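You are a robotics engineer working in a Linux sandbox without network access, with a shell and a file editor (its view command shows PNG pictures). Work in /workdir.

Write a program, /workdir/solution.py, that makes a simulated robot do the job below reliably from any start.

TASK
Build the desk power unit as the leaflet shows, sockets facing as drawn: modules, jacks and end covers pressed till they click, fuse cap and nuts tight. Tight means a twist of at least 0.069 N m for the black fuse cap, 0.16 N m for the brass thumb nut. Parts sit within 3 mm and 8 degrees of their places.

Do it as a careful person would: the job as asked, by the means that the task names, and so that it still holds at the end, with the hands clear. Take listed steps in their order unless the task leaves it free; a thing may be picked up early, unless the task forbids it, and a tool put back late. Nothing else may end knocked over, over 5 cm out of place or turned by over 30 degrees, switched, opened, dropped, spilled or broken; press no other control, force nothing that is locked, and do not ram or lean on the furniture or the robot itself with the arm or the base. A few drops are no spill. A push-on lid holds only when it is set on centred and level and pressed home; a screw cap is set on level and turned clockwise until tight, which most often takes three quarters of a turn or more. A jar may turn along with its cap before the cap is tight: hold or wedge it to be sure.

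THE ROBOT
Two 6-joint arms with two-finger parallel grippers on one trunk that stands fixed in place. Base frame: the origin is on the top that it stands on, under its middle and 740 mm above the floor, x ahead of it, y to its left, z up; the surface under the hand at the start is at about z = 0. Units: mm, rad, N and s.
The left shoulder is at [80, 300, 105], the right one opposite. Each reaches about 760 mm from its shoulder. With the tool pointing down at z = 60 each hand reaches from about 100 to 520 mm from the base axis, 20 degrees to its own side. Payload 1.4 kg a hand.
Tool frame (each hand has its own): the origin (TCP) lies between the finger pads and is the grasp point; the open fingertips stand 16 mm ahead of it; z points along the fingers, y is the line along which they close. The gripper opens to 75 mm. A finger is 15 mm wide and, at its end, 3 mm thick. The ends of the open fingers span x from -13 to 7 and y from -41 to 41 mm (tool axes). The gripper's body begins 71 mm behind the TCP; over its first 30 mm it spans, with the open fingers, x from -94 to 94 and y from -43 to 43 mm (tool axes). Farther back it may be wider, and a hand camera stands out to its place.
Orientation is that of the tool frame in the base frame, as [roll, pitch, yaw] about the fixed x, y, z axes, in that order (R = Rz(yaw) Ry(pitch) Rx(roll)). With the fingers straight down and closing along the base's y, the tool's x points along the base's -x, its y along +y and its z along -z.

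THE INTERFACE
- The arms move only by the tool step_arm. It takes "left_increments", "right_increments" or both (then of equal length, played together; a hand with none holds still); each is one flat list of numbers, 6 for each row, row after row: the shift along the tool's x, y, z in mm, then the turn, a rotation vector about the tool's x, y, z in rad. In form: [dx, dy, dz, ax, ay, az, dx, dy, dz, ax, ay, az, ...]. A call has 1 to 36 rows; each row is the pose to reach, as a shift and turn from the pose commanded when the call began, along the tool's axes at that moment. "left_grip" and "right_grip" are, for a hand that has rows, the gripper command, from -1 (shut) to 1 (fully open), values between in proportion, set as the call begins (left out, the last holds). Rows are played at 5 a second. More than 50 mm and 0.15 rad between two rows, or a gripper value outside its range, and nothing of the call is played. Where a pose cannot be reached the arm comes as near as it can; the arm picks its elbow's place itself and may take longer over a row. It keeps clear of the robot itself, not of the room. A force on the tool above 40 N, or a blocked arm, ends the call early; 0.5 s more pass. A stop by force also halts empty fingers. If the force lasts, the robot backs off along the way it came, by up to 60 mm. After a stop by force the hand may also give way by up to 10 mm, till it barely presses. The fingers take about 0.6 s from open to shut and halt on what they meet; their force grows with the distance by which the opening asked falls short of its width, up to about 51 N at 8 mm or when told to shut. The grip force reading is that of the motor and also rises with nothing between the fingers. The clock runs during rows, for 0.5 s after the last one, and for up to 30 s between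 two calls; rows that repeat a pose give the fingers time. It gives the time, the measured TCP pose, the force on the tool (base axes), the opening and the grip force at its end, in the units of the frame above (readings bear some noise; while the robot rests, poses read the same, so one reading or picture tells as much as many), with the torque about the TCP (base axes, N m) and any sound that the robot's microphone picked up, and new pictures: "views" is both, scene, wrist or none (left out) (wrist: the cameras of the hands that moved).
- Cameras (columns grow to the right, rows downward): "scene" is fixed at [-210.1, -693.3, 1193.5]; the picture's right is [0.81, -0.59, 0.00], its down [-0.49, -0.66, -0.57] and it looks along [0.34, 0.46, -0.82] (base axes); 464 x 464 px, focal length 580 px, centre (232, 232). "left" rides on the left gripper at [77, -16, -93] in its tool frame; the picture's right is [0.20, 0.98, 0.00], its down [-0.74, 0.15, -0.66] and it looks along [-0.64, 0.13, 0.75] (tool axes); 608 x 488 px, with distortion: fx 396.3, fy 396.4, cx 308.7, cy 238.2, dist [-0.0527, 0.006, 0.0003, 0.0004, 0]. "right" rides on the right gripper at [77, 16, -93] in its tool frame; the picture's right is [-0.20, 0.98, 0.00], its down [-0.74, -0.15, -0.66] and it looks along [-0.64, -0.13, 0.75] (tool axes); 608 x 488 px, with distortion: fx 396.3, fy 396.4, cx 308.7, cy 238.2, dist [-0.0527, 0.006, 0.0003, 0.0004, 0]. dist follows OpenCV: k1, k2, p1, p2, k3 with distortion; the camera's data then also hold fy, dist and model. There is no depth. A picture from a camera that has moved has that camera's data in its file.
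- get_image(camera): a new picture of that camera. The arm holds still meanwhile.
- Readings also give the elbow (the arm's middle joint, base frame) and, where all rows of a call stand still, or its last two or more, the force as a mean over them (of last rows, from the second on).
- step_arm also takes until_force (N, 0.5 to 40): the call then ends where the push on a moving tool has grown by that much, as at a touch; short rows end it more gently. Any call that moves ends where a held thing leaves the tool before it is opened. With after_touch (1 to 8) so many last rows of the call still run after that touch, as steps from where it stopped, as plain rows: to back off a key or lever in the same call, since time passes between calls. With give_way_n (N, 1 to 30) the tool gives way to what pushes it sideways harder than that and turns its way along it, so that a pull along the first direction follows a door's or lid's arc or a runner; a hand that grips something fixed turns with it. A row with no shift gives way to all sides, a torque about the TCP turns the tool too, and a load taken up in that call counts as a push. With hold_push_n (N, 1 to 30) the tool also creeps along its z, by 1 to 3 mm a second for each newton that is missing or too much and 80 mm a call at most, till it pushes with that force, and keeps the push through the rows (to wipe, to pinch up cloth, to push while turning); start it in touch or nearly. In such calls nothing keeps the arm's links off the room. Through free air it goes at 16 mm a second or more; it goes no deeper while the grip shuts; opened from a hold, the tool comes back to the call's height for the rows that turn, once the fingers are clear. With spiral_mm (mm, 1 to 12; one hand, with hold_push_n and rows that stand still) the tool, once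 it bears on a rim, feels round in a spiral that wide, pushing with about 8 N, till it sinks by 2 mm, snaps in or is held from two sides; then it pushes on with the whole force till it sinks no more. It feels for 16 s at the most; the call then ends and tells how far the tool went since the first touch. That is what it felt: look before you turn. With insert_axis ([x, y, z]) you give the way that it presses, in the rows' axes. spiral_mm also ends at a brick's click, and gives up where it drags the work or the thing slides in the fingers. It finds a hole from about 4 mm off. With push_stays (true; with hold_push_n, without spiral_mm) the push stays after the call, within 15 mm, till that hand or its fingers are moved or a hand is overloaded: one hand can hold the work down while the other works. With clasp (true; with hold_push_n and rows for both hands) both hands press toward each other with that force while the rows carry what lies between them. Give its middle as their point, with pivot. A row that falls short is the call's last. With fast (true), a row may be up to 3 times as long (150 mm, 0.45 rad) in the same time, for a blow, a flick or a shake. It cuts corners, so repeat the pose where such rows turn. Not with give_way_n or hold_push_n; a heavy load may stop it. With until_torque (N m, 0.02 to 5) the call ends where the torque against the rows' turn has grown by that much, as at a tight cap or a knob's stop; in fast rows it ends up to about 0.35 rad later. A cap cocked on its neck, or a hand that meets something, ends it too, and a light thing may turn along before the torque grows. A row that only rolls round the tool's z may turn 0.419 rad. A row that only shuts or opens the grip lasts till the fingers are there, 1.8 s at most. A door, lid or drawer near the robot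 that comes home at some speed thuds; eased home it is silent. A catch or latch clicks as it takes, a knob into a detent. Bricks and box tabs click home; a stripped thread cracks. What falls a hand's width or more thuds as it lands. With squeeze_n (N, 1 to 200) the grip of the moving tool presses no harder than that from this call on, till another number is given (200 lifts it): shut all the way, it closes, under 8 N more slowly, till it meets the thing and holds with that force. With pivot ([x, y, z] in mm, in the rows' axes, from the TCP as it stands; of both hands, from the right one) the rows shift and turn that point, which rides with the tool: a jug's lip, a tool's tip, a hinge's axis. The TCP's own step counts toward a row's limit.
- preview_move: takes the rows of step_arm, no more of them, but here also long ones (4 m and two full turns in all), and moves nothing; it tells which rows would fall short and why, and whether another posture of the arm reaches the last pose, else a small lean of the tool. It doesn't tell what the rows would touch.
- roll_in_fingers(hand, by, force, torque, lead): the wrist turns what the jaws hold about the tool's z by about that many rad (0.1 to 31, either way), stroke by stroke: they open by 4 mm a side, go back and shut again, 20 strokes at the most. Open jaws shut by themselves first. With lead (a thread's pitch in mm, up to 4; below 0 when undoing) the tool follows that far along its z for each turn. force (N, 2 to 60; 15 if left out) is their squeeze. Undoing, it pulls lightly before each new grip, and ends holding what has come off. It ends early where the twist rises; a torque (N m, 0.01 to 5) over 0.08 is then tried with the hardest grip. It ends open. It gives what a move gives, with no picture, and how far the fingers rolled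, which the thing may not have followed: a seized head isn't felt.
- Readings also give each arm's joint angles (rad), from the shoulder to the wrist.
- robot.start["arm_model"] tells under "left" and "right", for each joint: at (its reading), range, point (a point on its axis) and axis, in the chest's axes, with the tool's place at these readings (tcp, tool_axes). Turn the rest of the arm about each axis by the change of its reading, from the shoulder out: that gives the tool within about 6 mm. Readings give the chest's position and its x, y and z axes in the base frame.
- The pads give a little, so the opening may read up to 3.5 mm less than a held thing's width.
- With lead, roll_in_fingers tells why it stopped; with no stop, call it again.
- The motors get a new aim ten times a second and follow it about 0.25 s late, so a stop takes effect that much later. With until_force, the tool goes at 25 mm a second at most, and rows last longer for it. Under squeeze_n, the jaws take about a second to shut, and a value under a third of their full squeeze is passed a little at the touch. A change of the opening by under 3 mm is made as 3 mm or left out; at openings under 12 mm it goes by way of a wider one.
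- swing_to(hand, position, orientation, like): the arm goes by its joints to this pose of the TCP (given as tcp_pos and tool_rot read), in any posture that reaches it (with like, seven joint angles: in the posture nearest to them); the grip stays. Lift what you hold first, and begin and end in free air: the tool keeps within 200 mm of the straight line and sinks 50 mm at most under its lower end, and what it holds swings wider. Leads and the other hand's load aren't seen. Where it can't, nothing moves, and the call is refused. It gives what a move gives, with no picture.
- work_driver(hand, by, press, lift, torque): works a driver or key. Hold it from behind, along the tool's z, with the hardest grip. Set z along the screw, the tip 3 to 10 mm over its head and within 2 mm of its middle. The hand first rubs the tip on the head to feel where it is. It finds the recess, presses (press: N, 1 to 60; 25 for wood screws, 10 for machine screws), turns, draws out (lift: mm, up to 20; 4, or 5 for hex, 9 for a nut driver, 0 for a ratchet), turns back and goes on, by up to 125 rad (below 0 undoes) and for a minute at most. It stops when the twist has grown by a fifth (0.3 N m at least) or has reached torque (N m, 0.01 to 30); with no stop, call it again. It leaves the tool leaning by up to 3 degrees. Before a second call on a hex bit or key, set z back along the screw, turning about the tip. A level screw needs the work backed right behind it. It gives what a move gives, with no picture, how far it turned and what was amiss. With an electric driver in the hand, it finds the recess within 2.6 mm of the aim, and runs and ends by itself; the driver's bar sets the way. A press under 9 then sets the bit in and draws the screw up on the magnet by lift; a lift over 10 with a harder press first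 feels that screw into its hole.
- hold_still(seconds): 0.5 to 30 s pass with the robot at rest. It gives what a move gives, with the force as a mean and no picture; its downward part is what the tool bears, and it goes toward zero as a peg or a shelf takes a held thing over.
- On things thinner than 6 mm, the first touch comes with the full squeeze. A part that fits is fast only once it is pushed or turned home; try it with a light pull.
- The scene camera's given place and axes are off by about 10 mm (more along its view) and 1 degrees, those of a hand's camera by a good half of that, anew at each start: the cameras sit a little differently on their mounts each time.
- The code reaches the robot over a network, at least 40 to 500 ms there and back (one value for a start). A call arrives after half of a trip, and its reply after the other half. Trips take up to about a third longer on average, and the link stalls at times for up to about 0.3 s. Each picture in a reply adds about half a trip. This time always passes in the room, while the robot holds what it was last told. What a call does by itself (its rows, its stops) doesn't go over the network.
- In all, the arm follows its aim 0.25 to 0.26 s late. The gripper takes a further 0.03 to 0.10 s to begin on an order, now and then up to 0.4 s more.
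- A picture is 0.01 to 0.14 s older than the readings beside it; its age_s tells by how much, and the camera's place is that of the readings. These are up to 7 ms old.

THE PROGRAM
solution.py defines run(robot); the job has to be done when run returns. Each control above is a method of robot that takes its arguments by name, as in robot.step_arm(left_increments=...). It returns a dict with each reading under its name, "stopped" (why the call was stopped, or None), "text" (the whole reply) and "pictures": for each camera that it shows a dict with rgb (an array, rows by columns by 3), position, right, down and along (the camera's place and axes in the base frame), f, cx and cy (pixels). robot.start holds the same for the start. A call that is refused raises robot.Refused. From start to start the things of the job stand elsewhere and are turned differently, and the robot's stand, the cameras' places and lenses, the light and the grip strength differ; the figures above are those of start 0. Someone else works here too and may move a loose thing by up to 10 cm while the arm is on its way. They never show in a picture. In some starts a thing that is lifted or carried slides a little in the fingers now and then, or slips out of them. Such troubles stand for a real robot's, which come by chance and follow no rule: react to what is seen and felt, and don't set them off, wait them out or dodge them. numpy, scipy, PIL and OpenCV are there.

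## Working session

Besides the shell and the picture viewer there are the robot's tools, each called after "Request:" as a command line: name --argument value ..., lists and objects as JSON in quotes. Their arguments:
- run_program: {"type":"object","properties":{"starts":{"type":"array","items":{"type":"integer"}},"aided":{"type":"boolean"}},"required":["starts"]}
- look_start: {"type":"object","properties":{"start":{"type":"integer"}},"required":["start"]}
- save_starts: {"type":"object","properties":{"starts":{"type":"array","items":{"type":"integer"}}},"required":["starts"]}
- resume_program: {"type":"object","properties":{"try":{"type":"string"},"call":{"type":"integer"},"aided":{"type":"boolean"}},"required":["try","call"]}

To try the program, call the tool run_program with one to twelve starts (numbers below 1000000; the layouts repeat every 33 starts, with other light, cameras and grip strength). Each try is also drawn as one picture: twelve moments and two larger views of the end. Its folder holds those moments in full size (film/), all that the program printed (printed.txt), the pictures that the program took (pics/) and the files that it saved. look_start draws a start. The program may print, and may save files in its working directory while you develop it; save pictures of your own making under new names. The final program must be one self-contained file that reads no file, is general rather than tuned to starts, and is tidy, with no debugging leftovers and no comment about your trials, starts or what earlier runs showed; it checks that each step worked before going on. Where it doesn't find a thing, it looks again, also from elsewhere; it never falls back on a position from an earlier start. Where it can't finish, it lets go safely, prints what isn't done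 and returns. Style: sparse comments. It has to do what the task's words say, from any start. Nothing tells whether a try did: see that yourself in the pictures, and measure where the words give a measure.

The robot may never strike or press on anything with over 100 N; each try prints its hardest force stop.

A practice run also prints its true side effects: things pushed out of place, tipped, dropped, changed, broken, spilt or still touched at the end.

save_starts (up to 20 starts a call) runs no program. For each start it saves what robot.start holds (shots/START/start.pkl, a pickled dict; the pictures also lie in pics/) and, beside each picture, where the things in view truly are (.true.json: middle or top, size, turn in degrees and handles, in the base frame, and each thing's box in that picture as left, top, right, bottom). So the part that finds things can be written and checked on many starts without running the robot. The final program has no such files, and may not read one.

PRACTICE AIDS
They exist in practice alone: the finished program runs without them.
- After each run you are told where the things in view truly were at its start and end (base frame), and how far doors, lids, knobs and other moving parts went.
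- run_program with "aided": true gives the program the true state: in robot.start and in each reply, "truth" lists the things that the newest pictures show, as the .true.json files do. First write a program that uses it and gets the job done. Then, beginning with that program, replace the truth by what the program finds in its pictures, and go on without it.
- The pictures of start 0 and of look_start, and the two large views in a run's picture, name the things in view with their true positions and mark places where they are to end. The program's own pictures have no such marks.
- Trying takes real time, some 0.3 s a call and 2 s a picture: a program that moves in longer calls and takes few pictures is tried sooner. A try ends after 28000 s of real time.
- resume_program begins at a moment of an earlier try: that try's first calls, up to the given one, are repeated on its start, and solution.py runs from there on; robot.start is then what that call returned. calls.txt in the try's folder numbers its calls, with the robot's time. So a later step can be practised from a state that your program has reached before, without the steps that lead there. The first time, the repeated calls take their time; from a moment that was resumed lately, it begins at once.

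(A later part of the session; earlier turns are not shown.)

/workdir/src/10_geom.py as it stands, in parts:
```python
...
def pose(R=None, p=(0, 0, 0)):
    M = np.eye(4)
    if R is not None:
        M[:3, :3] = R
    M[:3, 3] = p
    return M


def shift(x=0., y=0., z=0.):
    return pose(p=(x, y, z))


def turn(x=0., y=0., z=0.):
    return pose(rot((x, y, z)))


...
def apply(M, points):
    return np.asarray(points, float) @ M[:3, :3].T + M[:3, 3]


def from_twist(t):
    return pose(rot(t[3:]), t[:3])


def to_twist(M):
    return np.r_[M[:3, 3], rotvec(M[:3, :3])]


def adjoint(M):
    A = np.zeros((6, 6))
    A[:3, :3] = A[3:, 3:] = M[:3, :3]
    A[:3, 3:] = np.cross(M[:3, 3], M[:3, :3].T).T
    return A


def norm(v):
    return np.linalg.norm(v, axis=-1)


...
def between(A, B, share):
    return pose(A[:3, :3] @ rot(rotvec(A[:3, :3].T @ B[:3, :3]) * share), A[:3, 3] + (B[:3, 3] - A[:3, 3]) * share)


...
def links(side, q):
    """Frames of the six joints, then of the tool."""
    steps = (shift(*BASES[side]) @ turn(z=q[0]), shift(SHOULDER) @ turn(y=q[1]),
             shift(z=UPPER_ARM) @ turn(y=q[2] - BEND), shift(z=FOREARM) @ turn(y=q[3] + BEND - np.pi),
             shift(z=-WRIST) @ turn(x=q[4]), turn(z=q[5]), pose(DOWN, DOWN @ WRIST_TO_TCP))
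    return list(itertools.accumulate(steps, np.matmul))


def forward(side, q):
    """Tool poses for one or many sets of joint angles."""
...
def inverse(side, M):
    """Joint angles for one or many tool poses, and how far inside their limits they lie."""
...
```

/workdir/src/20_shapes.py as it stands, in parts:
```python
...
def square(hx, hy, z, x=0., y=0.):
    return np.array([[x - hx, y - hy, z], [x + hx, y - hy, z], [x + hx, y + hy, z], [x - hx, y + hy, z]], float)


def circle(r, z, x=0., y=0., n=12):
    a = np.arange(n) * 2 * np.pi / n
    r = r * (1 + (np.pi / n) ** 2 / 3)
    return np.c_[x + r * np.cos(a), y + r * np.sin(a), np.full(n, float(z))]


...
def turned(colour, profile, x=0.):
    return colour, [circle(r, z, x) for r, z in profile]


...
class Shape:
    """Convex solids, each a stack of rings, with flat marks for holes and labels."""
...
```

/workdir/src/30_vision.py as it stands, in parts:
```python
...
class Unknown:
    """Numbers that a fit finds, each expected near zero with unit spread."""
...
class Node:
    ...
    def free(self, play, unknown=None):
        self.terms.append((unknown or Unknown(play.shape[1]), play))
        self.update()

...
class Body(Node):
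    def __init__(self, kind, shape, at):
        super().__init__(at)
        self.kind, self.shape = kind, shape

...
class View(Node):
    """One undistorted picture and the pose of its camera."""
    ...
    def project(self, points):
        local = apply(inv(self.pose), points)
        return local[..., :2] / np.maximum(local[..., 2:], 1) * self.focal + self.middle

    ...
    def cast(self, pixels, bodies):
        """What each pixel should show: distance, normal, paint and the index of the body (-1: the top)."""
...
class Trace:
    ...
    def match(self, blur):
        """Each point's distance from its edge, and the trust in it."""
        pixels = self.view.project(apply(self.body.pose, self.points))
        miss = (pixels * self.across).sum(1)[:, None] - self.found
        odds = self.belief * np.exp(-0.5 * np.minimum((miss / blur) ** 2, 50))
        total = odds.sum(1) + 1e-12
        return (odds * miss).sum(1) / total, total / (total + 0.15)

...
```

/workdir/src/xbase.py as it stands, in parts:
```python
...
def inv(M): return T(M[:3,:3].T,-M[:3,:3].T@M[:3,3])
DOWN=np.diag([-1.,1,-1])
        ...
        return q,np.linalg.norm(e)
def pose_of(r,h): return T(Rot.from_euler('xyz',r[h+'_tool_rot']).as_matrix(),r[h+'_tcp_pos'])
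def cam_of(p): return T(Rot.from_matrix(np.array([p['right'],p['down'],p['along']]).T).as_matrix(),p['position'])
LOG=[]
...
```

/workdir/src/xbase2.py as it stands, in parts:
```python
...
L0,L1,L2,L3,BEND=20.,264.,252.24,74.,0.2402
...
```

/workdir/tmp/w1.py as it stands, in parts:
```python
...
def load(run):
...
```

View /workdir/tmp/m.png

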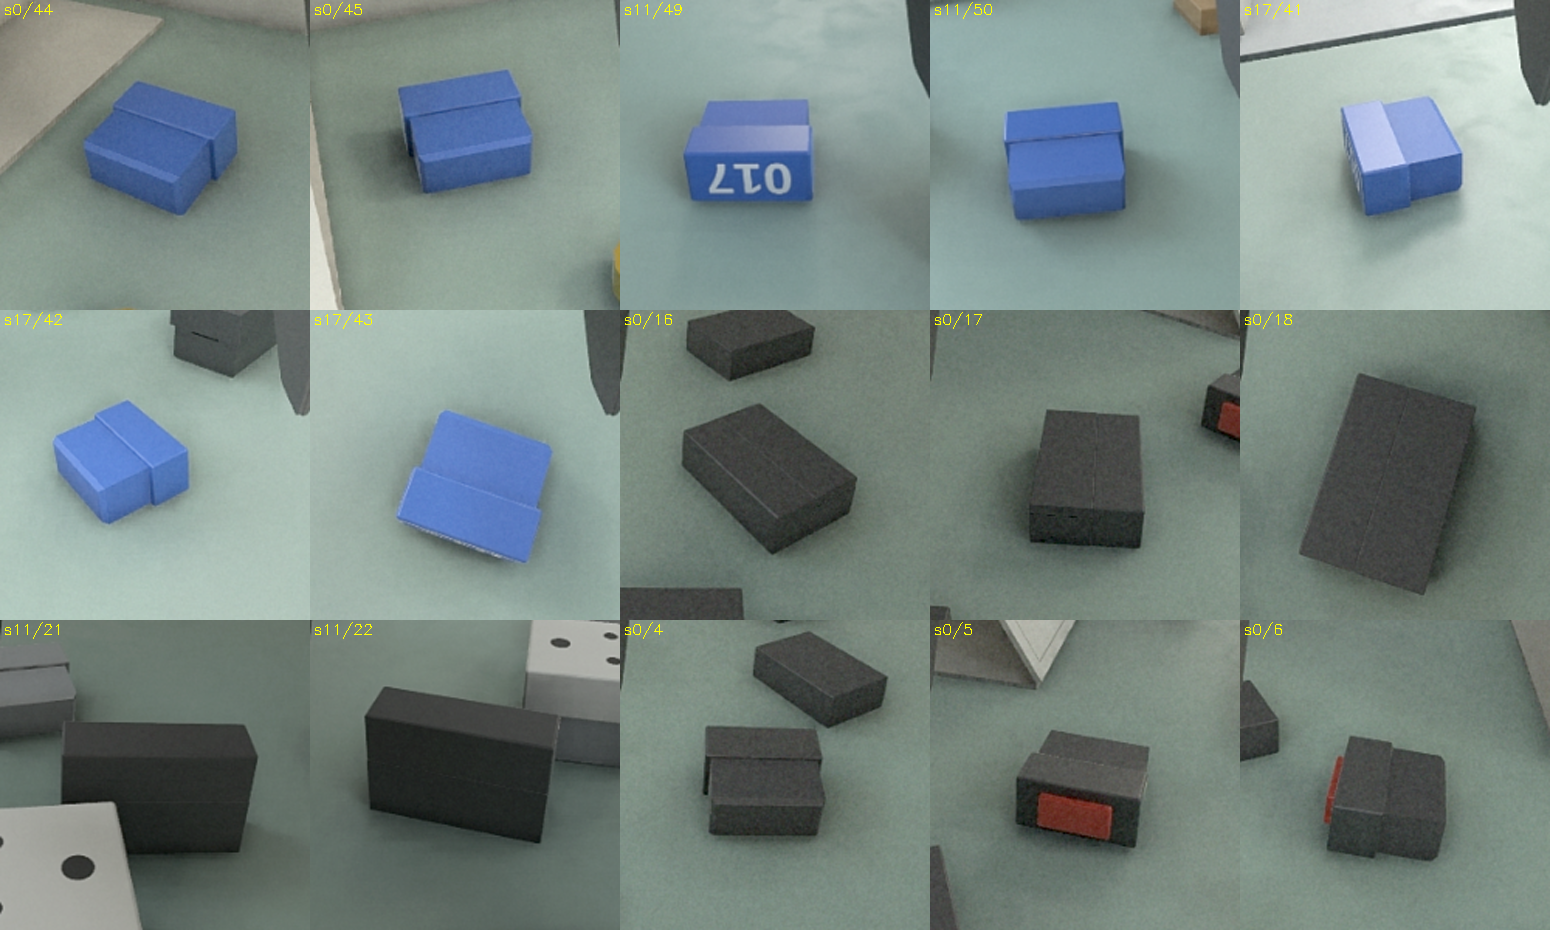

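```bash
cd /workdir && export OMP_NUM_THREADS=1 && cat > src/25_parts.py <<'EOF'
# ---------------------------------------------------------------- parts

class Kind:
    """A sort of thing, drawn upright about the middle of its foot: x along the housing, y away from the robot.

    `grip` is the height above which the pads may hold it, `axes` are the lines along which they may close and
    `turns` tells how often it looks the same in one turn about z.
    """

    def __init__(self, name, solids, marks=(), count=1, grip=0., axes=(), turns=2):
        self.name, self.shape, self.count = name, Shape(solids, marks), count
        self.grip, self.axes, self.round = grip, axes, turns == ROUND
        self.twins = np.array([turn(z=2 * np.pi * k / turns) for k in range(turns)])


def module(name, colour, half, solids=(), marks=(), foot=None, axes=(0, 1, 2), **more):
    solids = [box(foot or colour, half - 1.33, 20.3, 0, 22.2, chamfer=1.8), box(colour, half, 22.5, 22.2, TOP), *solids]
    return Kind(name, solids, marks, grip=22., axes=axes, **more)


ROUND, TOP, BOTH = 24, 39.85, (-1, 1)
WALLS = -180 + 22.5 * np.array([0, 1, 2, 4, 6, 8, 10, 11, 15, 16])
FLOOR, RIM, PLATE, STUD_X, STUD_TOP, TONGUE_X, TONGUE_TOP = 6., 27.7, 2.9, 197.5, 53.2, 221.3, 24.1
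PORTS = dict(zip(('blue', 'green', 'orange', 'purple'), 21.1 * (np.arange(4) - 1.5)))
PINS = [('hole', circle(3.7, TOP, 0, 11.2))] + [('hole', circle(2.65, TOP, s * 9.55, -7.95)) for s in BOTH]

SWITCH = module('switch module', 'black', 10.65, [box('red', 5.9, 13, TOP, 43.2)], axes=(0, 1))
HOLDER = module('fuse module', 'yellow', 10.65, [turned('black', [(6.9, TOP), (6.9, 46)])], [('hole', circle(3.6, 46))],
                axes=(0, 1))
WHITE = module('white socket', 'white', 21.9, marks=PINS, foot='grey', count=3, turns=1)
RED = module('red socket', 'red', 21.9, marks=PINS, turns=1)
CHARGER = module('charger module', 'grey', 10.65, marks=[('hole', square(6.5, 2.7, TOP, 0, s * 9.1)) for s in BOTH])
DATA = module('data module', 'black', 44.6, axes=(1, 2), turns=1,
              marks=[mark for colour, x in PORTS.items()
                     for mark in (('hole', square(7.75, 8.8, TOP, x)), (colour, square(7.6, 4.6, TOP, x, 15.6)))])
NUMBER = module('number module', 'blue', 10.65)
JACKS = [Kind(colour + ' jack', [box(colour, 7.3, 8.35, 0, 31.1, chamfer=1.65)], [('hole', square(6.1, 4.5, 31.1))],
              axes=(0, 1, 2)) for colour in PORTS]
FUSE = Kind('fuse', [turned('metal', [(3.1, 0), (3.1, 5.5)]), turned('white', [(2.95, 5.5), (2.95, 26.2)]),
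                     turned('metal', [(3.1, 26.2), (3.1, 31.7)])], axes=(1,), turns=ROUND)
CAP = Kind('fuse cap', [turned('black', [(10.2, 0), (10.2, 18.1), (8.8, 19.5)])], axes=(1,), turns=ROUND)
NUT = Kind('thumb nut', [turned('brass', [(7, 0), (7, 3.8)]), turned('brass', [(12.2, 3.8), (12.2, 13.9)])],
           [('hole', circle(3.25, 13.9))], count=2, grip=4., axes=(1,), turns=ROUND)
COVER = Kind('end cover', [box('black', 8.7, 28.9, 0, 38.9)], [('hole', square(4, 17.7, 0)[::-1])], count=2,
             axes=(0, 1, 2))
FRAME = Kind('fascia frame', [solid for s in BOTH for solid in (box('slate', 16.2, 29, 0, 16.7, s * 196.8),
                                                               box('slate', 180.6, 2.8, 0, 16.7, 0, s * 26.2))],
             [('hole', circle(3.7, 16.7, s * STUD_X)) for s in BOTH], axes=(1,))
BLOCK = Kind('wooden block', [box('wood', 20, 20, 0, 15.4)], turns=4)
HOUSING = Kind('housing', [box('metal', 230.2, 28.9, 0, PLATE), box('metal', 178.5, 21, PLATE, FLOOR)]
               + [box('metal', 1.5, 21, FLOOR, RIM, x) for x in WALLS[1:-1]]
               + [solid for s in BOTH for solid in (
                   box('metal', 213, 3.95, PLATE, RIM, 0, s * 24.95), box('metal', 17.25, 21, PLATE, RIM, s * 195.75),
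                   turned('metal', [(2.8, RIM), (2.8, STUD_TOP - 1.5), (1.6, STUD_TOP)], s * STUD_X),
                   ('metal', [square(3.6 - c, 17.3 - c, z, s * TONGUE_X)
                              for c, z in ((0, PLATE), (0, TONGUE_TOP - 2.3), (1.6, TONGUE_TOP))]))])
MODULES = [SWITCH, HOLDER, WHITE, WHITE, WHITE, RED, CHARGER, DATA, NUMBER]
LOOSE = list(dict.fromkeys(MODULES)) + JACKS + [CAP, NUT, COVER, BLOCK, FUSE]


def finger(s):
    rings = []
    for z, outer in (-62, 22), (-46, 19.8), (-13, 6.5), (13.6, 2.05):
        front, back, inner = np.array([6.5, -4.3, -1.05]) + np.array([1.1, -67.8, 3.9]) * (16 - z) / 78
        rings.append(square((front - back) / 2, (outer - inner) / 2, z, (front + back) / 2, s * (outer + inner) / 2))
    rings[3][[0, 3], 2] -= 1.65
    return Kind('finger', [('finger', rings[:3]), ('finger', rings[2:])])


FINGERS = {s: finger(s) for s in BOTH}
PALM = Shape([box('finger', 52, 70, -100, -60, x=-42)])
LINKS = [Shape([box('finger', 52, 55, -105, 45, x=5)]), Shape([box('finger', 42, 52, -40, UPPER_ARM + 40)]),
         Shape([box('finger', 60, 45, -40, FOREARM + 35, x=-20)]), Shape([box('finger', 70, 45, -WRIST - 35, 35)])]


EOF
sed -i 's/    def __init__(self, kind, shape, at):/    def __init__(self, kind, at):/; s/self.kind, self.shape = kind, shape/self.kind, self.shape = kind, kind.shape/' src/30_vision.py
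cat > tmp/lib.py <<'EOF'
import pickle,glob,json,time,sys,os
for f in sorted(glob.glob('/workdir/src/[0-9]*.py')): exec(compile(open(f).read(),f,'exec'))
np.set_printoptions(precision=2,suppress=True,linewidth=200)
def pose_of(r,h): return pose(Rotation.from_euler('xyz',r[h+'_tool_rot']).as_matrix(),r[h+'_tcp_pos'])
def cam_of(p): return pose(Rotation.from_matrix(np.array([p['right'],p['down'],p['along']]).T).as_matrix(),p['position'])
def draw(view,traces,k=1,text=''):
    im=(255*np.clip(view.rgb[...,::-1]/230,0,1)**.75).astype(np.uint8)
    im=cv2.resize(im,None,fx=k,fy=k,interpolation=cv2.INTER_CUBIC)
    for t in traces:
        px=view.project(apply(t.body.pose,t.points));tr=t.match(.9)[1] if hasattr(t,'found') else np.ones(len(px))
        for p,w in zip(px,tr): cv2.circle(im,tuple(int(v) for v in ((p+.5)*k-.5)*16),14,(0,255,0) if w>.5 else (0,0,255),-1,cv2.LINE_AA,4)
    im=im[::-1,::-1].copy();cv2.putText(im,text,(4,16),0,.5,(0,255,255),1)
    return im
def sheet(ims,c,f='/workdir/tmp/m.png',k=1):
    ims=list(ims)
    while len(ims)%c: ims.append(ims[0]*0)
    g=np.vstack([np.hstack(ims[i:i+c]) for i in range(0,len(ims),c)])
    cv2.imwrite(f,cv2.resize(g,None,fx=k,fy=k,interpolation=cv2.INTER_AREA))
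EOF
cat > tmp/sv.py <<'EOF'
exec(open('tmp/lib.py').read())
r=pickle.load(open('shots/1/start.pkl','rb'));mount=inv(pose_of(r,'left'))@cam_of(r['pictures']['left'])
P=[]
for s in range(1,34):
    r=pickle.load(open(f'shots/{s}/start.pkl','rb'))
    if norm(np.array(r['left_tcp_pos'])-[398,298,131])>10 or norm(np.array(r['right_tcp_pos'])-[398,-298,131])>10: print(s,r['left_tcp_pos'],r['left_tool_rot'],r['right_tcp_pos'],r['right_tool_rot'])
rng=np.random.default_rng(0)
q=rng.uniform([-1,-.7,.5,0,-1.3,-1.95],[.9,.6,2,1.45,1.3,1.95],(400000,6));T=forward('left',q)
HP=np.array([[x,y*s,z] for s in(1,-1) for x,y,z in[(7,41,16),(-13,41,16),(-94,60,-71),(20,65,-71),(103,30,-104),(86,30,-85),(-80,35,-200),(-10,35,-200)]])
W=np.einsum('nij,kj->nki',T[:,:3,:3],HP)+T[:,None,:3,3]
C=T@mount
ok=(W[...,2].min(1)>130)&(W[...,1].max(1)<430)&(W[...,1].min(1)>50)&(W[...,0].max(1)<470)&(np.hypot(W[...,0]-60,W[...,1]-300).min(1)>120)&(W[...,0].min(1)>130)&(C[:,2,3]>300)
q,T,C=q[ok][:25000],T[ok][:25000],C[ok][:25000];print(len(q),C[:,2,3].max())
v=View(r['pictures']['left'],shift(z=500)@pose(DOWN)@mount);v.hand=[(FINGERS[s].shape,inv(mount)@shift(y=s*37.5)) for s in BOTH]+[(PALM,inv(mount))]
px=np.stack(np.meshgrid(np.arange(2,608,4),np.arange(2,488,4)),-1);free=cv2.erode(np.uint8(v.cast(px.reshape(-1,2),[])[3].reshape(px.shape[:2])<0),np.ones((11,11)),borderValue=0)
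G=np.stack(np.meshgrid(np.arange(-60,701,30),np.arange(-90,741,30),[0]),-1).reshape(-1,3).astype(float)
G=G[(np.hypot(G[:,0]-60,G[:,1]-300)>75)&(np.hypot(G[:,0]-60,G[:,1]-300)<700)&(np.hypot(G[:,0],G[:,1])>60)]
D=(G[None]-C[:,None,:3,3]).astype(np.float32);L=np.einsum('nki,nij->nkj',D,np.float32(C[:,:3,:3]));d=norm(D)
u=L[...,:2]/np.maximum(L[...,2:],1)*396+[308,238];i=np.clip(u/4,0,[151,121]).astype(int)
vis=free[i[...,1],i[...,0]]>0
D/=d[...,None]
e=np.c_[np.cos(q[:,0]),np.sin(q[:,0]),0*q[:,0]];sh=BASES['left']+20*e;el=sh+264*(e*np.sin(q[:,1:2])+UP*np.cos(q[:,1:2]));f=q[:,1:2]+q[:,2:3]-BEND;wr=el+252*(e*np.sin(f)+UP*np.cos(f))
for p in [sh-[0,0,70]]+[a+(b-a)*t for a,b in((sh,el),(el,wr)) for t in np.linspace(0,1,6)]:
    w=np.float32(p-C[:,:3,3]);al=np.einsum('nki,ni->nk',D,w);vis&=~((al>0)&((w*w).sum(1)[:,None]-al**2<62**2))
Q=vis*np.clip(-D[...,2]*1.3,0,1)**2*np.clip(430/d,0,1)**1.5
wt=np.where(G[:,1]<0,.4,1)*np.where(np.hypot(G[:,0]-60,G[:,1]-300)>610,.4,1)
def gain(S):
    if not S: return (1-np.exp(-Q*.9))@wt
    tot=Q[S].sum(0);same=np.max([np.clip((np.einsum('nki,ki->nk',D,D[s])-.95)/.05,0,1)*Q[s] for s in S],0)
    return (1-np.exp(-.9*(tot+Q*(1-.7*same))))@wt
S=[]
for k in range(9):S.append(int(gain(S).argmax()))
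for it in range(2):
    for k in range(len(S)): S[k]=int(gain(S[:k]+S[k+1:]).argmax())
best=min(itertools.permutations(range(9)),key=lambda o,M=np.abs(q[S][:,None]-q[S]).max(2).tolist():sum(M[a][b] for a,b in zip(o,o[1:])));S=[S[k] for k in best]
for s in S:print(q[s],C[s,:3,3].round(),C[s,:3,2],T[s,:3,3].round())
print(np.round(q[S],2).tolist())
n=(Q[S]>.3).sum(0)
for x in np.arange(690,-61,-30): print(''.join(str(n[k[0]]) if len(k:=np.flatnonzero((G[:,0]==x)&(G[:,1]==y))) else ' ' for y in np.arange(720,-91,-30)),x)
EOF
time python3 tmp/sv.py
```

```text
7 [397.0, 298.1, 132.5] [-3.14, -0.004, -3.138] [186.4, -528.8, 130.9] [-3.133, -0.002, 3.14]
11 [203.8, 519.7, 130.7] [3.136, 0.005, -3.14] [398.4, -297.9, 131.0] [3.138, 0.002, 3.14]
16 [158.4, 540.0, 132.6] [3.131, -0.005, -3.136] [398.8, -298.2, 130.8] [3.14, 0.004, 3.138]
19 [399.6, 297.9, 116.1] [-3.14, 0.007, -3.141] [398.7, -297.7, 130.8] [3.14, 0.004, 3.14]
20 [227.4, 504.0, 133.8] [3.133, -0.005, -3.138] [398.7, -298.2, 130.6] [3.138, 0.004, -3.14]
23816 779.8616683920312
[ 0.15  0.17  1.53  1.38 -0.96  1.61] [411. 224. 378.] [-0.06 -0.27 -0.96] [405. 190. 261.]
[ 0.23 -0.09  1.57  1.41 -0.57  1.62] [358. 227. 388.] [ 0.06  0.15 -0.99] [367. 243. 267.]
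[-0.17 -0.17  1.56  1.44 -0.56  1.8 ] [304. 122. 409.] [ 0.04  0.1  -0.99] [310. 132. 287.]
[-0.47 -0.31  1.56  1.41  0.02  1.79] [241.  83. 376.] [ 0.36  0.5  -0.78] [287. 142. 280.]
[ 0.04 -0.34  1.68  1.37  0.34  1.88] [340. 231. 326.] [-0.11  0.79 -0.61] [329. 327. 251.]
[ 0.2  -0.34  1.53  1.44  0.38  1.39] [294. 260. 336.] [ 0.03  0.91 -0.4 ] [300. 371. 285.]
[ 0.09 -0.38  1.79  1.42 -0.08  1.1 ] [227. 194. 305.] [ 0.36  0.6  -0.71] [271. 266. 216.]
[-0.24  0.02  1.84  1.41  0.92 -1.72] [362. 361. 335.] [-0.03  0.22 -0.98] [358. 390. 216.]
[-0.26 -0.33  1.68  1.26  0.98 -1.77] [261. 378. 460.] [ 0.54  0.13 -0.83] [327. 396. 358.]
[[0.15, 0.17, 1.53, 1.38, -0.96, 1.61], [0.23, -0.09, 1.57, 1.41, -0.57, 1.62], [-0.17, -0.17, 1.56, 1.44, -0.56, 1.8], [-0.47, -0.31, 1.56, 1.41, 0.02, 1.79], [0.04, -0.34, 1.68, 1.37, 0.34, 1.88], [0.2, -0.34, 1.53, 1.44, 0.38, 1.39], [0.09, -0.38, 1.79, 1.42, -0.08, 1.1], [-0.24, 0.02, 1.84, 1.41, 0.92, -1.72], [-0.26, -0.33, 1.68, 1.26, 0.98, -1.77]]
    111111101232221110111    690
  1111111133322322222111110  660
 112122111233332334332222100 630
1132222221123333434332222110 600
1232332233332233233332222110 570
1333344333333443322321222111 540
2333345543332333322231222111 510
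2333545554322333322232222111 480
2235555554444443433332222211 450
3335554446544444543443222211 420
3335555445545444544443222211 390
3355555444554444444443322211 360
3355556544555444444443322211 330
3344444433344432133332232221 300
3344443332234232123332222221 270
1333332221123222223223232221 240
0233322112222122122222222221 210
0233222222222122122211222221 180
1332222312221111111012222221 150
1222223221111   100122222222 120
111111001110     00122211110 90
011110000100     0111110 000 60
011100000100     110000   00 30
0010000000000   000000     0 0
00000000000000000000000   00 -30
000000000000000000000000 000 -60
real	0m32.518s
user	0m24.965s
sys	0m7.417s
```

```bash
cd /workdir && export OMP_NUM_THREADS=1 && cat > tmp/tr.py <<'EOF'
import glob,json,pickle,numpy as np
TR={}
for s in range(33):
    o={}
    for f in glob.glob(f'shots/{s}/pics/*.true.json'):
        j=json.load(open(f))
        for t in (j if isinstance(j,list) else j.get('things',j.get('truth'))): o[(t['name'],*t['centre'])]=t
    TR[s]=list(o.values())
pickle.dump(TR,open('tmp/truth.pkl','wb'))
print([len(v) for v in TR.values()])
print([(s,t['name'][:11],t['centre'][0],t['centre'][1]) for s,v in TR.items() for t in v if t['centre'][0]<110])
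import cv2
im=np.full((800,1500,3),255,np.uint8)
for s,v in TR.items():
    for t in v:
        cv2.circle(im,(int(750-t['centre'][1]),int(700-t['centre'][0])),4,(0,0,255) if t['tilt'] else (0,0,0) if 'frame' not in t['name'] else (255,0,0),-1)
for y in(300,-300):
    for r in(50,150,460):cv2.circle(im,(750-y,640),r,(0,160,0),1)
cv2.circle(im,(750,687),45,(0,160,0),1)
cv2.imwrite('tmp/m.png',cv2.resize(im,None,fx=.7,fy=.7,interpolation=cv2.INTER_AREA))
EOF
python3 tmp/tr.py
```

```text
[16, 16, 16, 16, 16, 16, 16, 16, 16, 16, 16, 16, 16, 16, 16, 16, 16, 16, 16, 16, 16, 16, 16, 16, 16, 16, 16, 16, 16, 16, 16, 16, 16]
[(1, 'black data ', 86.0, -96.0), (6, 'blue number', 97.0, -27.0), (7, 'black data ', 109.0, -122.0), (7, 'black fuse ', 106.0, -489.0), (8, 'yellow fuse', 65.0, 474.0), (9, 'green data ', 70.0, -62.0), (9, 'orange data', -31.0, -120.0), (11, 'blue data j', 70.0, 91.0), (14, 'brass thumb', 107.0, -505.0), (16, 'orange data', 97.0, 23.0), (17, 'blue data j', 74.0, -139.0), (18, 'blue data j', 82.0, -467.0), (23, 'blue number', 81.0, -115.0), (24, 'blue number', 71.0, -110.0), (25, 'purple data', 107.0, -25.0), (28, 'black fuse ', 57.0, -505.0), (30, 'orange data', 65.0, -74.0), (31, 'black data ', 105.0, -92.0)]
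```

View /workdir/tmp/m.png

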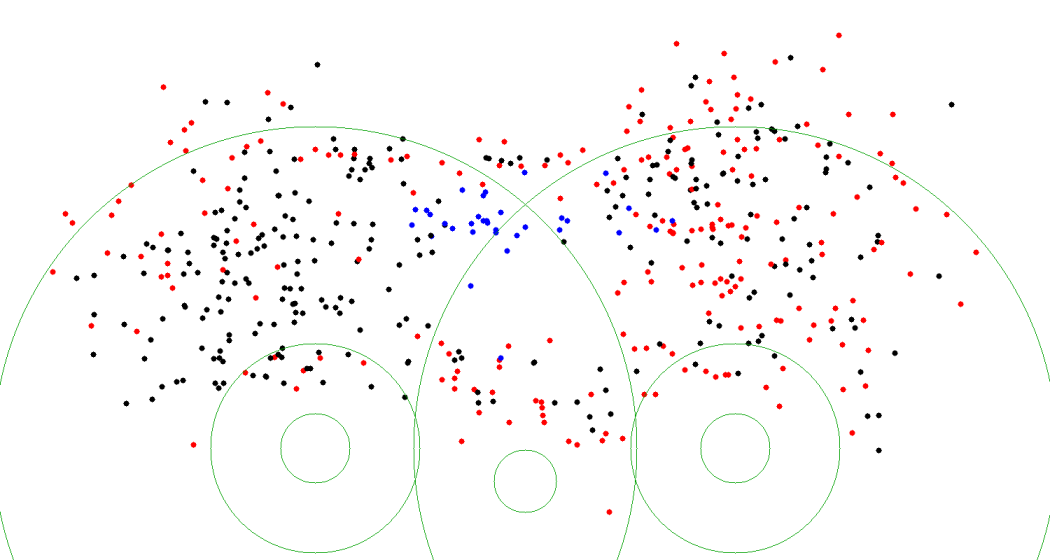

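```bash
cd /workdir && export OMP_NUM_THREADS=1 && python3 - <<'EOF'
s=open('tmp/sv.py').read()
s=s.replace("q=rng.uniform([-1,-.7,.5,0,-1.3,-1.95],[.9,.6,2,1.45,1.3,1.95],(400000,6))","q=rng.uniform([-1.5,-.7,1.1,1.1,-1.35,-1.95],[1.1,.5,2.2,1.46,1.35,1.95],(300000,6))")
s=s.replace("(np.hypot(W[...,0]-60,W[...,1]-300).min(1)>120)&(W[...,0].min(1)>130)&(C[:,2,3]>300)","(np.hypot(W[...,0]-60,W[...,1]-300).min(1)>110)&(np.hypot(W[...,0].clip(13)-13,W[...,1]).min(1)>110)&(C[:,2,3]>280)&(np.sin(q[:,0])*np.sin(q[:,1])<.3)")
s=s.replace("wt=np.where(G[:,1]<0,.4,1)*","wt=np.where(G[:,0]<30,np.where(G[:,1]<250,1,.3),np.where(G[:,0]<150,1.6,1))*np.where(G[:,1]<0,.4,1)*np.where((G[:,0]>560)&(G[:,1]<120),.3,1)*")
s=s.replace("for k in range(9):S","for k in range(10):S").replace("best=min(itertools.permutations(range(9)),key=lambda o,M=np.abs(q[S][:,None]-q[S]).max(2).tolist():sum(M[a][b] for a,b in zip(o,o[1:])))","S.sort(key=lambda s:q[s,5]);best=min(((0,*p) for p in itertools.permutations(range(1,10))),key=lambda o,M=np.abs(q[S][:,None]-q[S]).max(2).tolist():sum(M[a][b] for a,b in zip(o,o[1:])))")
s=s.replace("for s in range(1,34):","for s in range(0):")
open('tmp/sv.py','w').write(s)
EOF
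time python3 tmp/sv.py
```

```text
18698 608.1813833740396
[-0.61 -0.04  1.68  1.38  0.97 -1.94] [371. 239. 396.] [ 0.15  0.22 -0.97] [390. 267. 279.]
[-0.25 -0.    1.65  1.38  0.99 -1.87] [372. 351. 398.] [ 0.12  0.25 -0.96] [386. 384. 282.]
[-0.22 -0.33  2.08  1.43  0.65 -1.82] [285. 394. 310.] [-0.08 -0.05 -1.  ] [275. 390. 189.]
[-0.38 -0.26  2.11  1.45  1.13 -1.63] [288. 334. 355.] [ 0.1   0.4  -0.91] [300. 385. 245.]
[-0.6  -0.46  2.1   1.42 -0.59  1.3 ] [ 96. 105. 316.] [ 0.17  0.03 -0.98] [116. 107. 196.]
[-0.56 -0.41  1.69  1.39 -0.31  1.72] [168.  75. 395.] [ 0.36  0.19 -0.91] [212.  96. 283.]
[-0.36 -0.21  1.88  1.46 -0.58  1.8 ] [255.  83. 327.] [-0.22  0.17 -0.96] [229. 101. 209.]
[ 0.29 -0.43  1.78  1.45 -0.03  1.4 ] [267. 233. 321.] [ 0.04  0.68 -0.74] [274. 315. 230.]
[-0.29 -0.04  1.35  1.19 -0.27  1.82] [345.  81. 424.] [ 0.39  0.27 -0.88] [394. 111. 317.]
[ 0.31 -0.47  1.9   1.4  -0.82  1.75] [272. 229. 409.] [ 0.1  -0.11 -0.99] [286. 213. 288.]
[[-0.61, -0.04, 1.68, 1.38, 0.97, -1.94], [-0.25, -0.0, 1.65, 1.38, 0.99, -1.87], [-0.22, -0.33, 2.08, 1.43, 0.65, -1.82], [-0.38, -0.26, 2.11, 1.45, 1.13, -1.63], [-0.6, -0.46, 2.1, 1.42, -0.59, 1.3], [-0.56, -0.41, 1.69, 1.39, -0.31, 1.72], [-0.36, -0.21, 1.88, 1.46, -0.58, 1.8], [0.29, -0.43, 1.78, 1.45, -0.03, 1.4], [-0.29, -0.04, 1.35, 1.19, -0.27, 1.82], [0.31, -0.47, 1.9, 1.4, -0.82, 1.75]]
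    221113332211112132222    690
  2222212333333223322222211  660
 222233443333323333323222111 630
0222334444322233333332222111 600
1223344443432332233333322211 570
1223344443333322222222332211 540
2222344443343332222222232211 510
2223333445432233221222223211 480
2233333344444444322322233211 450
2333333334445432212233233311 420
4444444543444322332334433320 390
4444444544433433332244444420 360
4444433444434433322334444431 330
3444433433444533223433443332 300
3334434433332243344442333322 270
3332233433332232233333333322 240
3332224312222222222223333422 210
3333232110022222222233444322 180
2221222210111221113334444322 150
1111111111111   122334444320 120
111122111211     11124443200 90
111111011210     0002333 100 60
000000001110     111322   00 30
0000000010000   111222     0 0
00000001000000000122222   00 -30
000000000000000001122211 100 -60
real	0m29.232s
user	0m21.730s
sys	0m7.432s
```

```bash
cd /workdir && export OMP_NUM_THREADS=1 && cat > src/40_arm.py <<'EOF'
# ---------------------------------------------------------------- arms

JOINT_AXES = (2, 1, 1, 1, 0, 2)
MASSES = ((1, (0, 0, 132), 1.2), (2, (0, 0, 126), 1.), (3, (0, 0, 0), .45), (4, (0, 0, 0), .45), (5, (0, 0, -76), .7))
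OFFSET_SPREAD = np.array([0.7, 0.9, 0.9, 2.5, 2, 2.5]) * DEG
SAG_SPREAD = np.array([0.08, 0.15, 0.5, 0.8]) * DEG
SLACK = np.array([0.7, 0.7, 0.7, 0.004, 0.004, 0.004])
OPEN = 75.


def joint_twists(frames):
    return np.array([adjoint(inv(frames[6]) @ F)[:, 3 + a] for F, a in zip(frames, JOINT_AXES)]).T


def camera_pose(picture):
    axes = np.array([picture['right'], picture['down'], picture['along']], float).T
    return pose(Rotation.from_matrix(axes).as_matrix(), picture['position'])


def paced(poses, stride=42.):
    """Rows along a closely sampled way, easing in and out."""
    poses = np.asarray(poses)
    turns = Rotation.from_matrix(poses[:, :3, :3])
    cost = np.maximum(norm(np.diff(poses[:, :3, 3], axis=0)) / stride, (turns[:-1].inv() * turns[1:]).magnitude() / 0.14)
    clock = np.r_[0, np.cumsum(cost + 1e-9)]
    n = int(clock[-1] + 2.3)
    speed = np.minimum(np.minimum(0.5 * np.arange(1, n + 1), 0.35 * np.arange(n, 0, -1)), 1)
    speed = np.r_[speed[:n // 2], [1] * int(speed.sum() < clock[-1]), speed[n // 2:]]
    where = np.interp(np.cumsum(speed) / speed.sum() * clock[-1], clock, np.arange(len(poses)))
    index = np.minimum(where.astype(int), len(poses) - 2)
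    return [between(poses[i], poses[i + 1], w - i) for i, w in zip(index, where)]


class Rig:
    """The robot's controls and its newest reply."""

    def __init__(self, robot):
        self.robot, self.reply = robot, robot.start
        self.arms = [Arm(self, side) for side in BASES]

    def call(self, control, **arguments):
        self.reply = getattr(self.robot, control)(**arguments)
        return self.reply

    def step(self, rows, gap=None, **options):
        """Plays each arm's rows, which are poses as the motors read them."""
        for arm, poses in rows.items():
            options[arm.side + '_increments'] = np.concatenate([to_twist(inv(arm.read) @ M) for M in poses]).tolist()
            if gap is not None:
                options[arm.side + '_grip'] = float(np.clip(2 * gap / OPEN - 1, -1, 1))
        return self.call('step_arm', **options)


class Arm:
    """One arm, and what is known of how its hand differs from the readings."""

    def __init__(self, rig, side):
        self.rig, self.side = rig, side
        self.mirror = np.array([1, 1, 1, 1, 1, 1] if side == 'left' else [-1, 1, 1, 1, -1, -1])
        self.mount = inv(self.read) @ camera_pose(rig.reply['pictures'][side])
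        self.errors, self.slack = Unknown(21), np.zeros(6)
        self.held = self.hold = None
        ahead = links(side, inverse(side, pose(DOWN, BASES[side] + (340, 0, 25)))[0])
        self.base_play = np.c_[-DOWN @ joint_twists(ahead)[:3] * OFFSET_SPREAD, 2.5 * np.eye(3)]

    def reading(self, name):
        return np.array(self.rig.reply[f'{self.side}_{name}'], float)

    @property
    def read(self):
        return pose(Rotation.from_euler('xyz', self.reading('tool_rot')).as_matrix(), self.reading('tcp_pos'))

    @property
    def joints(self):
        return inverse(self.side, self.read)[0]

    @property
    def gap(self):
        return float(self.reading('finger_gap'))

    @property
    def tool(self):
        return self.read @ self.error(self.read)

    def play(self, read):
        """How the hand moves with each error: joint offsets, the foot's shift and lean, sag, and the tool's seat."""
        frames = links(self.side, inverse(self.side, read)[0])
        J, foot = joint_twists(frames), adjoint(inv(read) @ shift(*BASES[self.side]))
        load = [sum(0.00981 * mass * np.cross(UP, apply(frames[k], at) - frames[j][:3, 3]) @ frames[j][:3, JOINT_AXES[j]]
                    for k, at, mass in MASSES if k >= j) for j in range(1, 5)]
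        play = np.c_[J * OFFSET_SPREAD, np.zeros((6, 3)), foot[:, 3:5] * 0.4 * DEG, J[:, 1:5] * load * SAG_SPREAD,
                     np.diag([1.5, 1.5, 2, 0.009, 0.009, 0.009])]
        play[:, :9] += foot[:, :3] @ self.base_play
        return play

    def error(self, read):
        return from_twist(self.play(read) @ self.errors.value + self.slack)

    def aim(self, tool):
        """The reading at which the tool truly has this pose."""
        read = tool
        for _ in range(3):
            read = tool @ inv(self.error(read))
        return read

    def solve(self, tools):
        """Quickly, for many true poses: the joint readings and their room to the limits."""
        q, margin = inverse(self.side, shift(*-self.base_play @ self.errors.value[:9]) @ tools)
        q = q - self.errors.value[:6] * OFFSET_SPREAD
        return q, np.minimum(margin + 0.02, np.minimum(q - LIMITS[0], LIMITS[1] - q).min(-1))

    def tools(self, q):
        true = forward(self.side, q + self.errors.value[:6] * OFFSET_SPREAD)
        return shift(*self.base_play @ self.errors.value[:9]) @ true

    def view(self):
        """The newest picture of this hand's camera."""
        picture, read = self.rig.reply['pictures'][self.side], self.read
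        view, carry = View(picture, read @ self.mount), adjoint(inv(self.mount))
        view.free(carry @ self.play(read), self.errors)
        view.free(carry * SLACK)
        things = [(FINGERS[s].shape, self.tool @ shift(y=s * self.gap / 2)) for s in BOTH] + [(PALM, self.tool)]
        things += [pair for arm in self.rig.arms for pair in zip(LINKS, links(arm.side, arm.joints))]
        view.hand = [(shape, inv(self.tool @ self.mount) @ at) for shape, at in things]
        return view


EOF
cat > src/x2.py <<'EOF'
SURVEY=np.array([[-0.61, -0.04, 1.68, 1.38, 0.97, -1.94], [-0.25, -0.0, 1.65, 1.38, 0.99, -1.87], [-0.22, -0.33, 2.08, 1.43, 0.65, -1.82], [-0.38, -0.26, 2.11, 1.45, 1.13, -1.63], [-0.6, -0.46, 2.1, 1.42, -0.59, 1.3], [-0.56, -0.41, 1.69, 1.39, -0.31, 1.72], [-0.36, -0.21, 1.88, 1.46, -0.58, 1.8], [-0.29, -0.04, 1.35, 1.19, -0.27, 1.82], [0.31, -0.47, 1.9, 1.4, -0.82, 1.75], [0.29, -0.43, 1.78, 1.45, -0.03, 1.4]])
def run(robot):
    import pickle,os,socket
    rig=Rig(robot);L=[robot.start]
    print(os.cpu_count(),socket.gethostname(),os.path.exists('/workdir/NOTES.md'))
    for g in(0,38):
        L.append(rig.step({a:[a.read]*4 for a in rig.arms},gap=g,views='wrist'))
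    for qs in zip(SURVEY,SURVEY[::-1]):
        rows={a:paced(forward(a.side,np.linspace(a.joints,q*a.mirror,60))) for a,q in zip(rig.arms,qs)}
        n=max(map(len,rows.values()))+1
        L.append(rig.step({a:r+r[-1:]*(n-len(r)) for a,r in rows.items()},gap=OPEN,views='wrist'))
        e=max(np.abs(a.joints-q*a.mirror).max() for a,q in zip(rig.arms,qs))
        if e>.03 or rig.reply['stopped']:print(len(L),round(e,3),rig.reply['stopped'])
    pickle.dump(L,open('log.pkl','wb'))
EOF
cat src/[0-9]*.py src/x2.py > solution.py; hostname; python3 - <<'EOF'
exec(open('solution.py').read())
q0=np.array([0,.435,1.269,1.44,0,0]);HP=np.array([[x,y*s,z] for s in(1,-1) for x,y,z in[(7,41,16),(-13,41,16),(-94,60,-71),(20,65,-71),(103,30,-104),(86,30,-85),(-80,35,-200),(-10,35,-200)]])
for S in (SURVEY,SURVEY[::-1]):
  for a,b in zip([q0,*S],S):
    P=paced(forward('left',np.linspace(a,b,60)));W=np.vstack([apply(M,HP) for M in P]);print(len(P),W.min(0).round(),W.max(0).round(),round(max(norm(x[:3,3]-y[:3,3]) for x,y in zip(P,P[1:]))),round(max(norm(to_twist(inv(x)@y)[3:]) for x,y in zip(P,P[1:])),3))
EOF
(for i in $(seq 12); do sleep 15; ps aux --sort=-rss | head -4 | cut -c1-150; free -m | sed -n 2p; done > tmp/ps.txt 2>&1 &)
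```

```text
21 [219.  90. 116.] [496. 374. 427.] 11 0.133
5 [228. 100. 234.] [436. 416. 428.] 34 0.114
5 [173. 178. 161.] [420. 422. 416.] 41 0.105
6 [175. 174. 166.] [345. 425. 387.] 15 0.11
25 [ 41.  66. 111.] [342. 417. 384.] 19 0.14
6 [ 56.  54. 174.] [296. 270. 463.] 29 0.12
6 [124.  52. 184.] [309. 278. 454.] 19 0.133
7 [186.  59. 193.] [438. 276. 487.] 37 0.128
7 [159.  78. 254.] [430. 407. 483.] 34 0.115
8 [159. 186. 201.] [332. 408. 432.] 19 0.133
14 [166. 200. 122.] [489. 420. 432.] 17 0.137
8 [159. 182. 202.] [332. 407. 437.] 19 0.133
7 [171.  62. 259.] [438. 402. 487.] 33 0.115
7 [175.  59. 184.] [425. 278. 477.] 37 0.128
6 [114.  52. 193.] [309. 275. 463.] 18 0.133
6 [ 50.  55. 166.] [292. 271. 453.] 29 0.12
25 [ 41.  71. 111.] [345. 418. 387.] 19 0.14
6 [173. 177. 161.] [344. 426. 383.] 15 0.11
5 [188. 174. 175.] [434. 422. 428.] 41 0.102
5 [219.  90. 233.] [436. 401. 428.] 34 0.114bash: hostname: command not found
```

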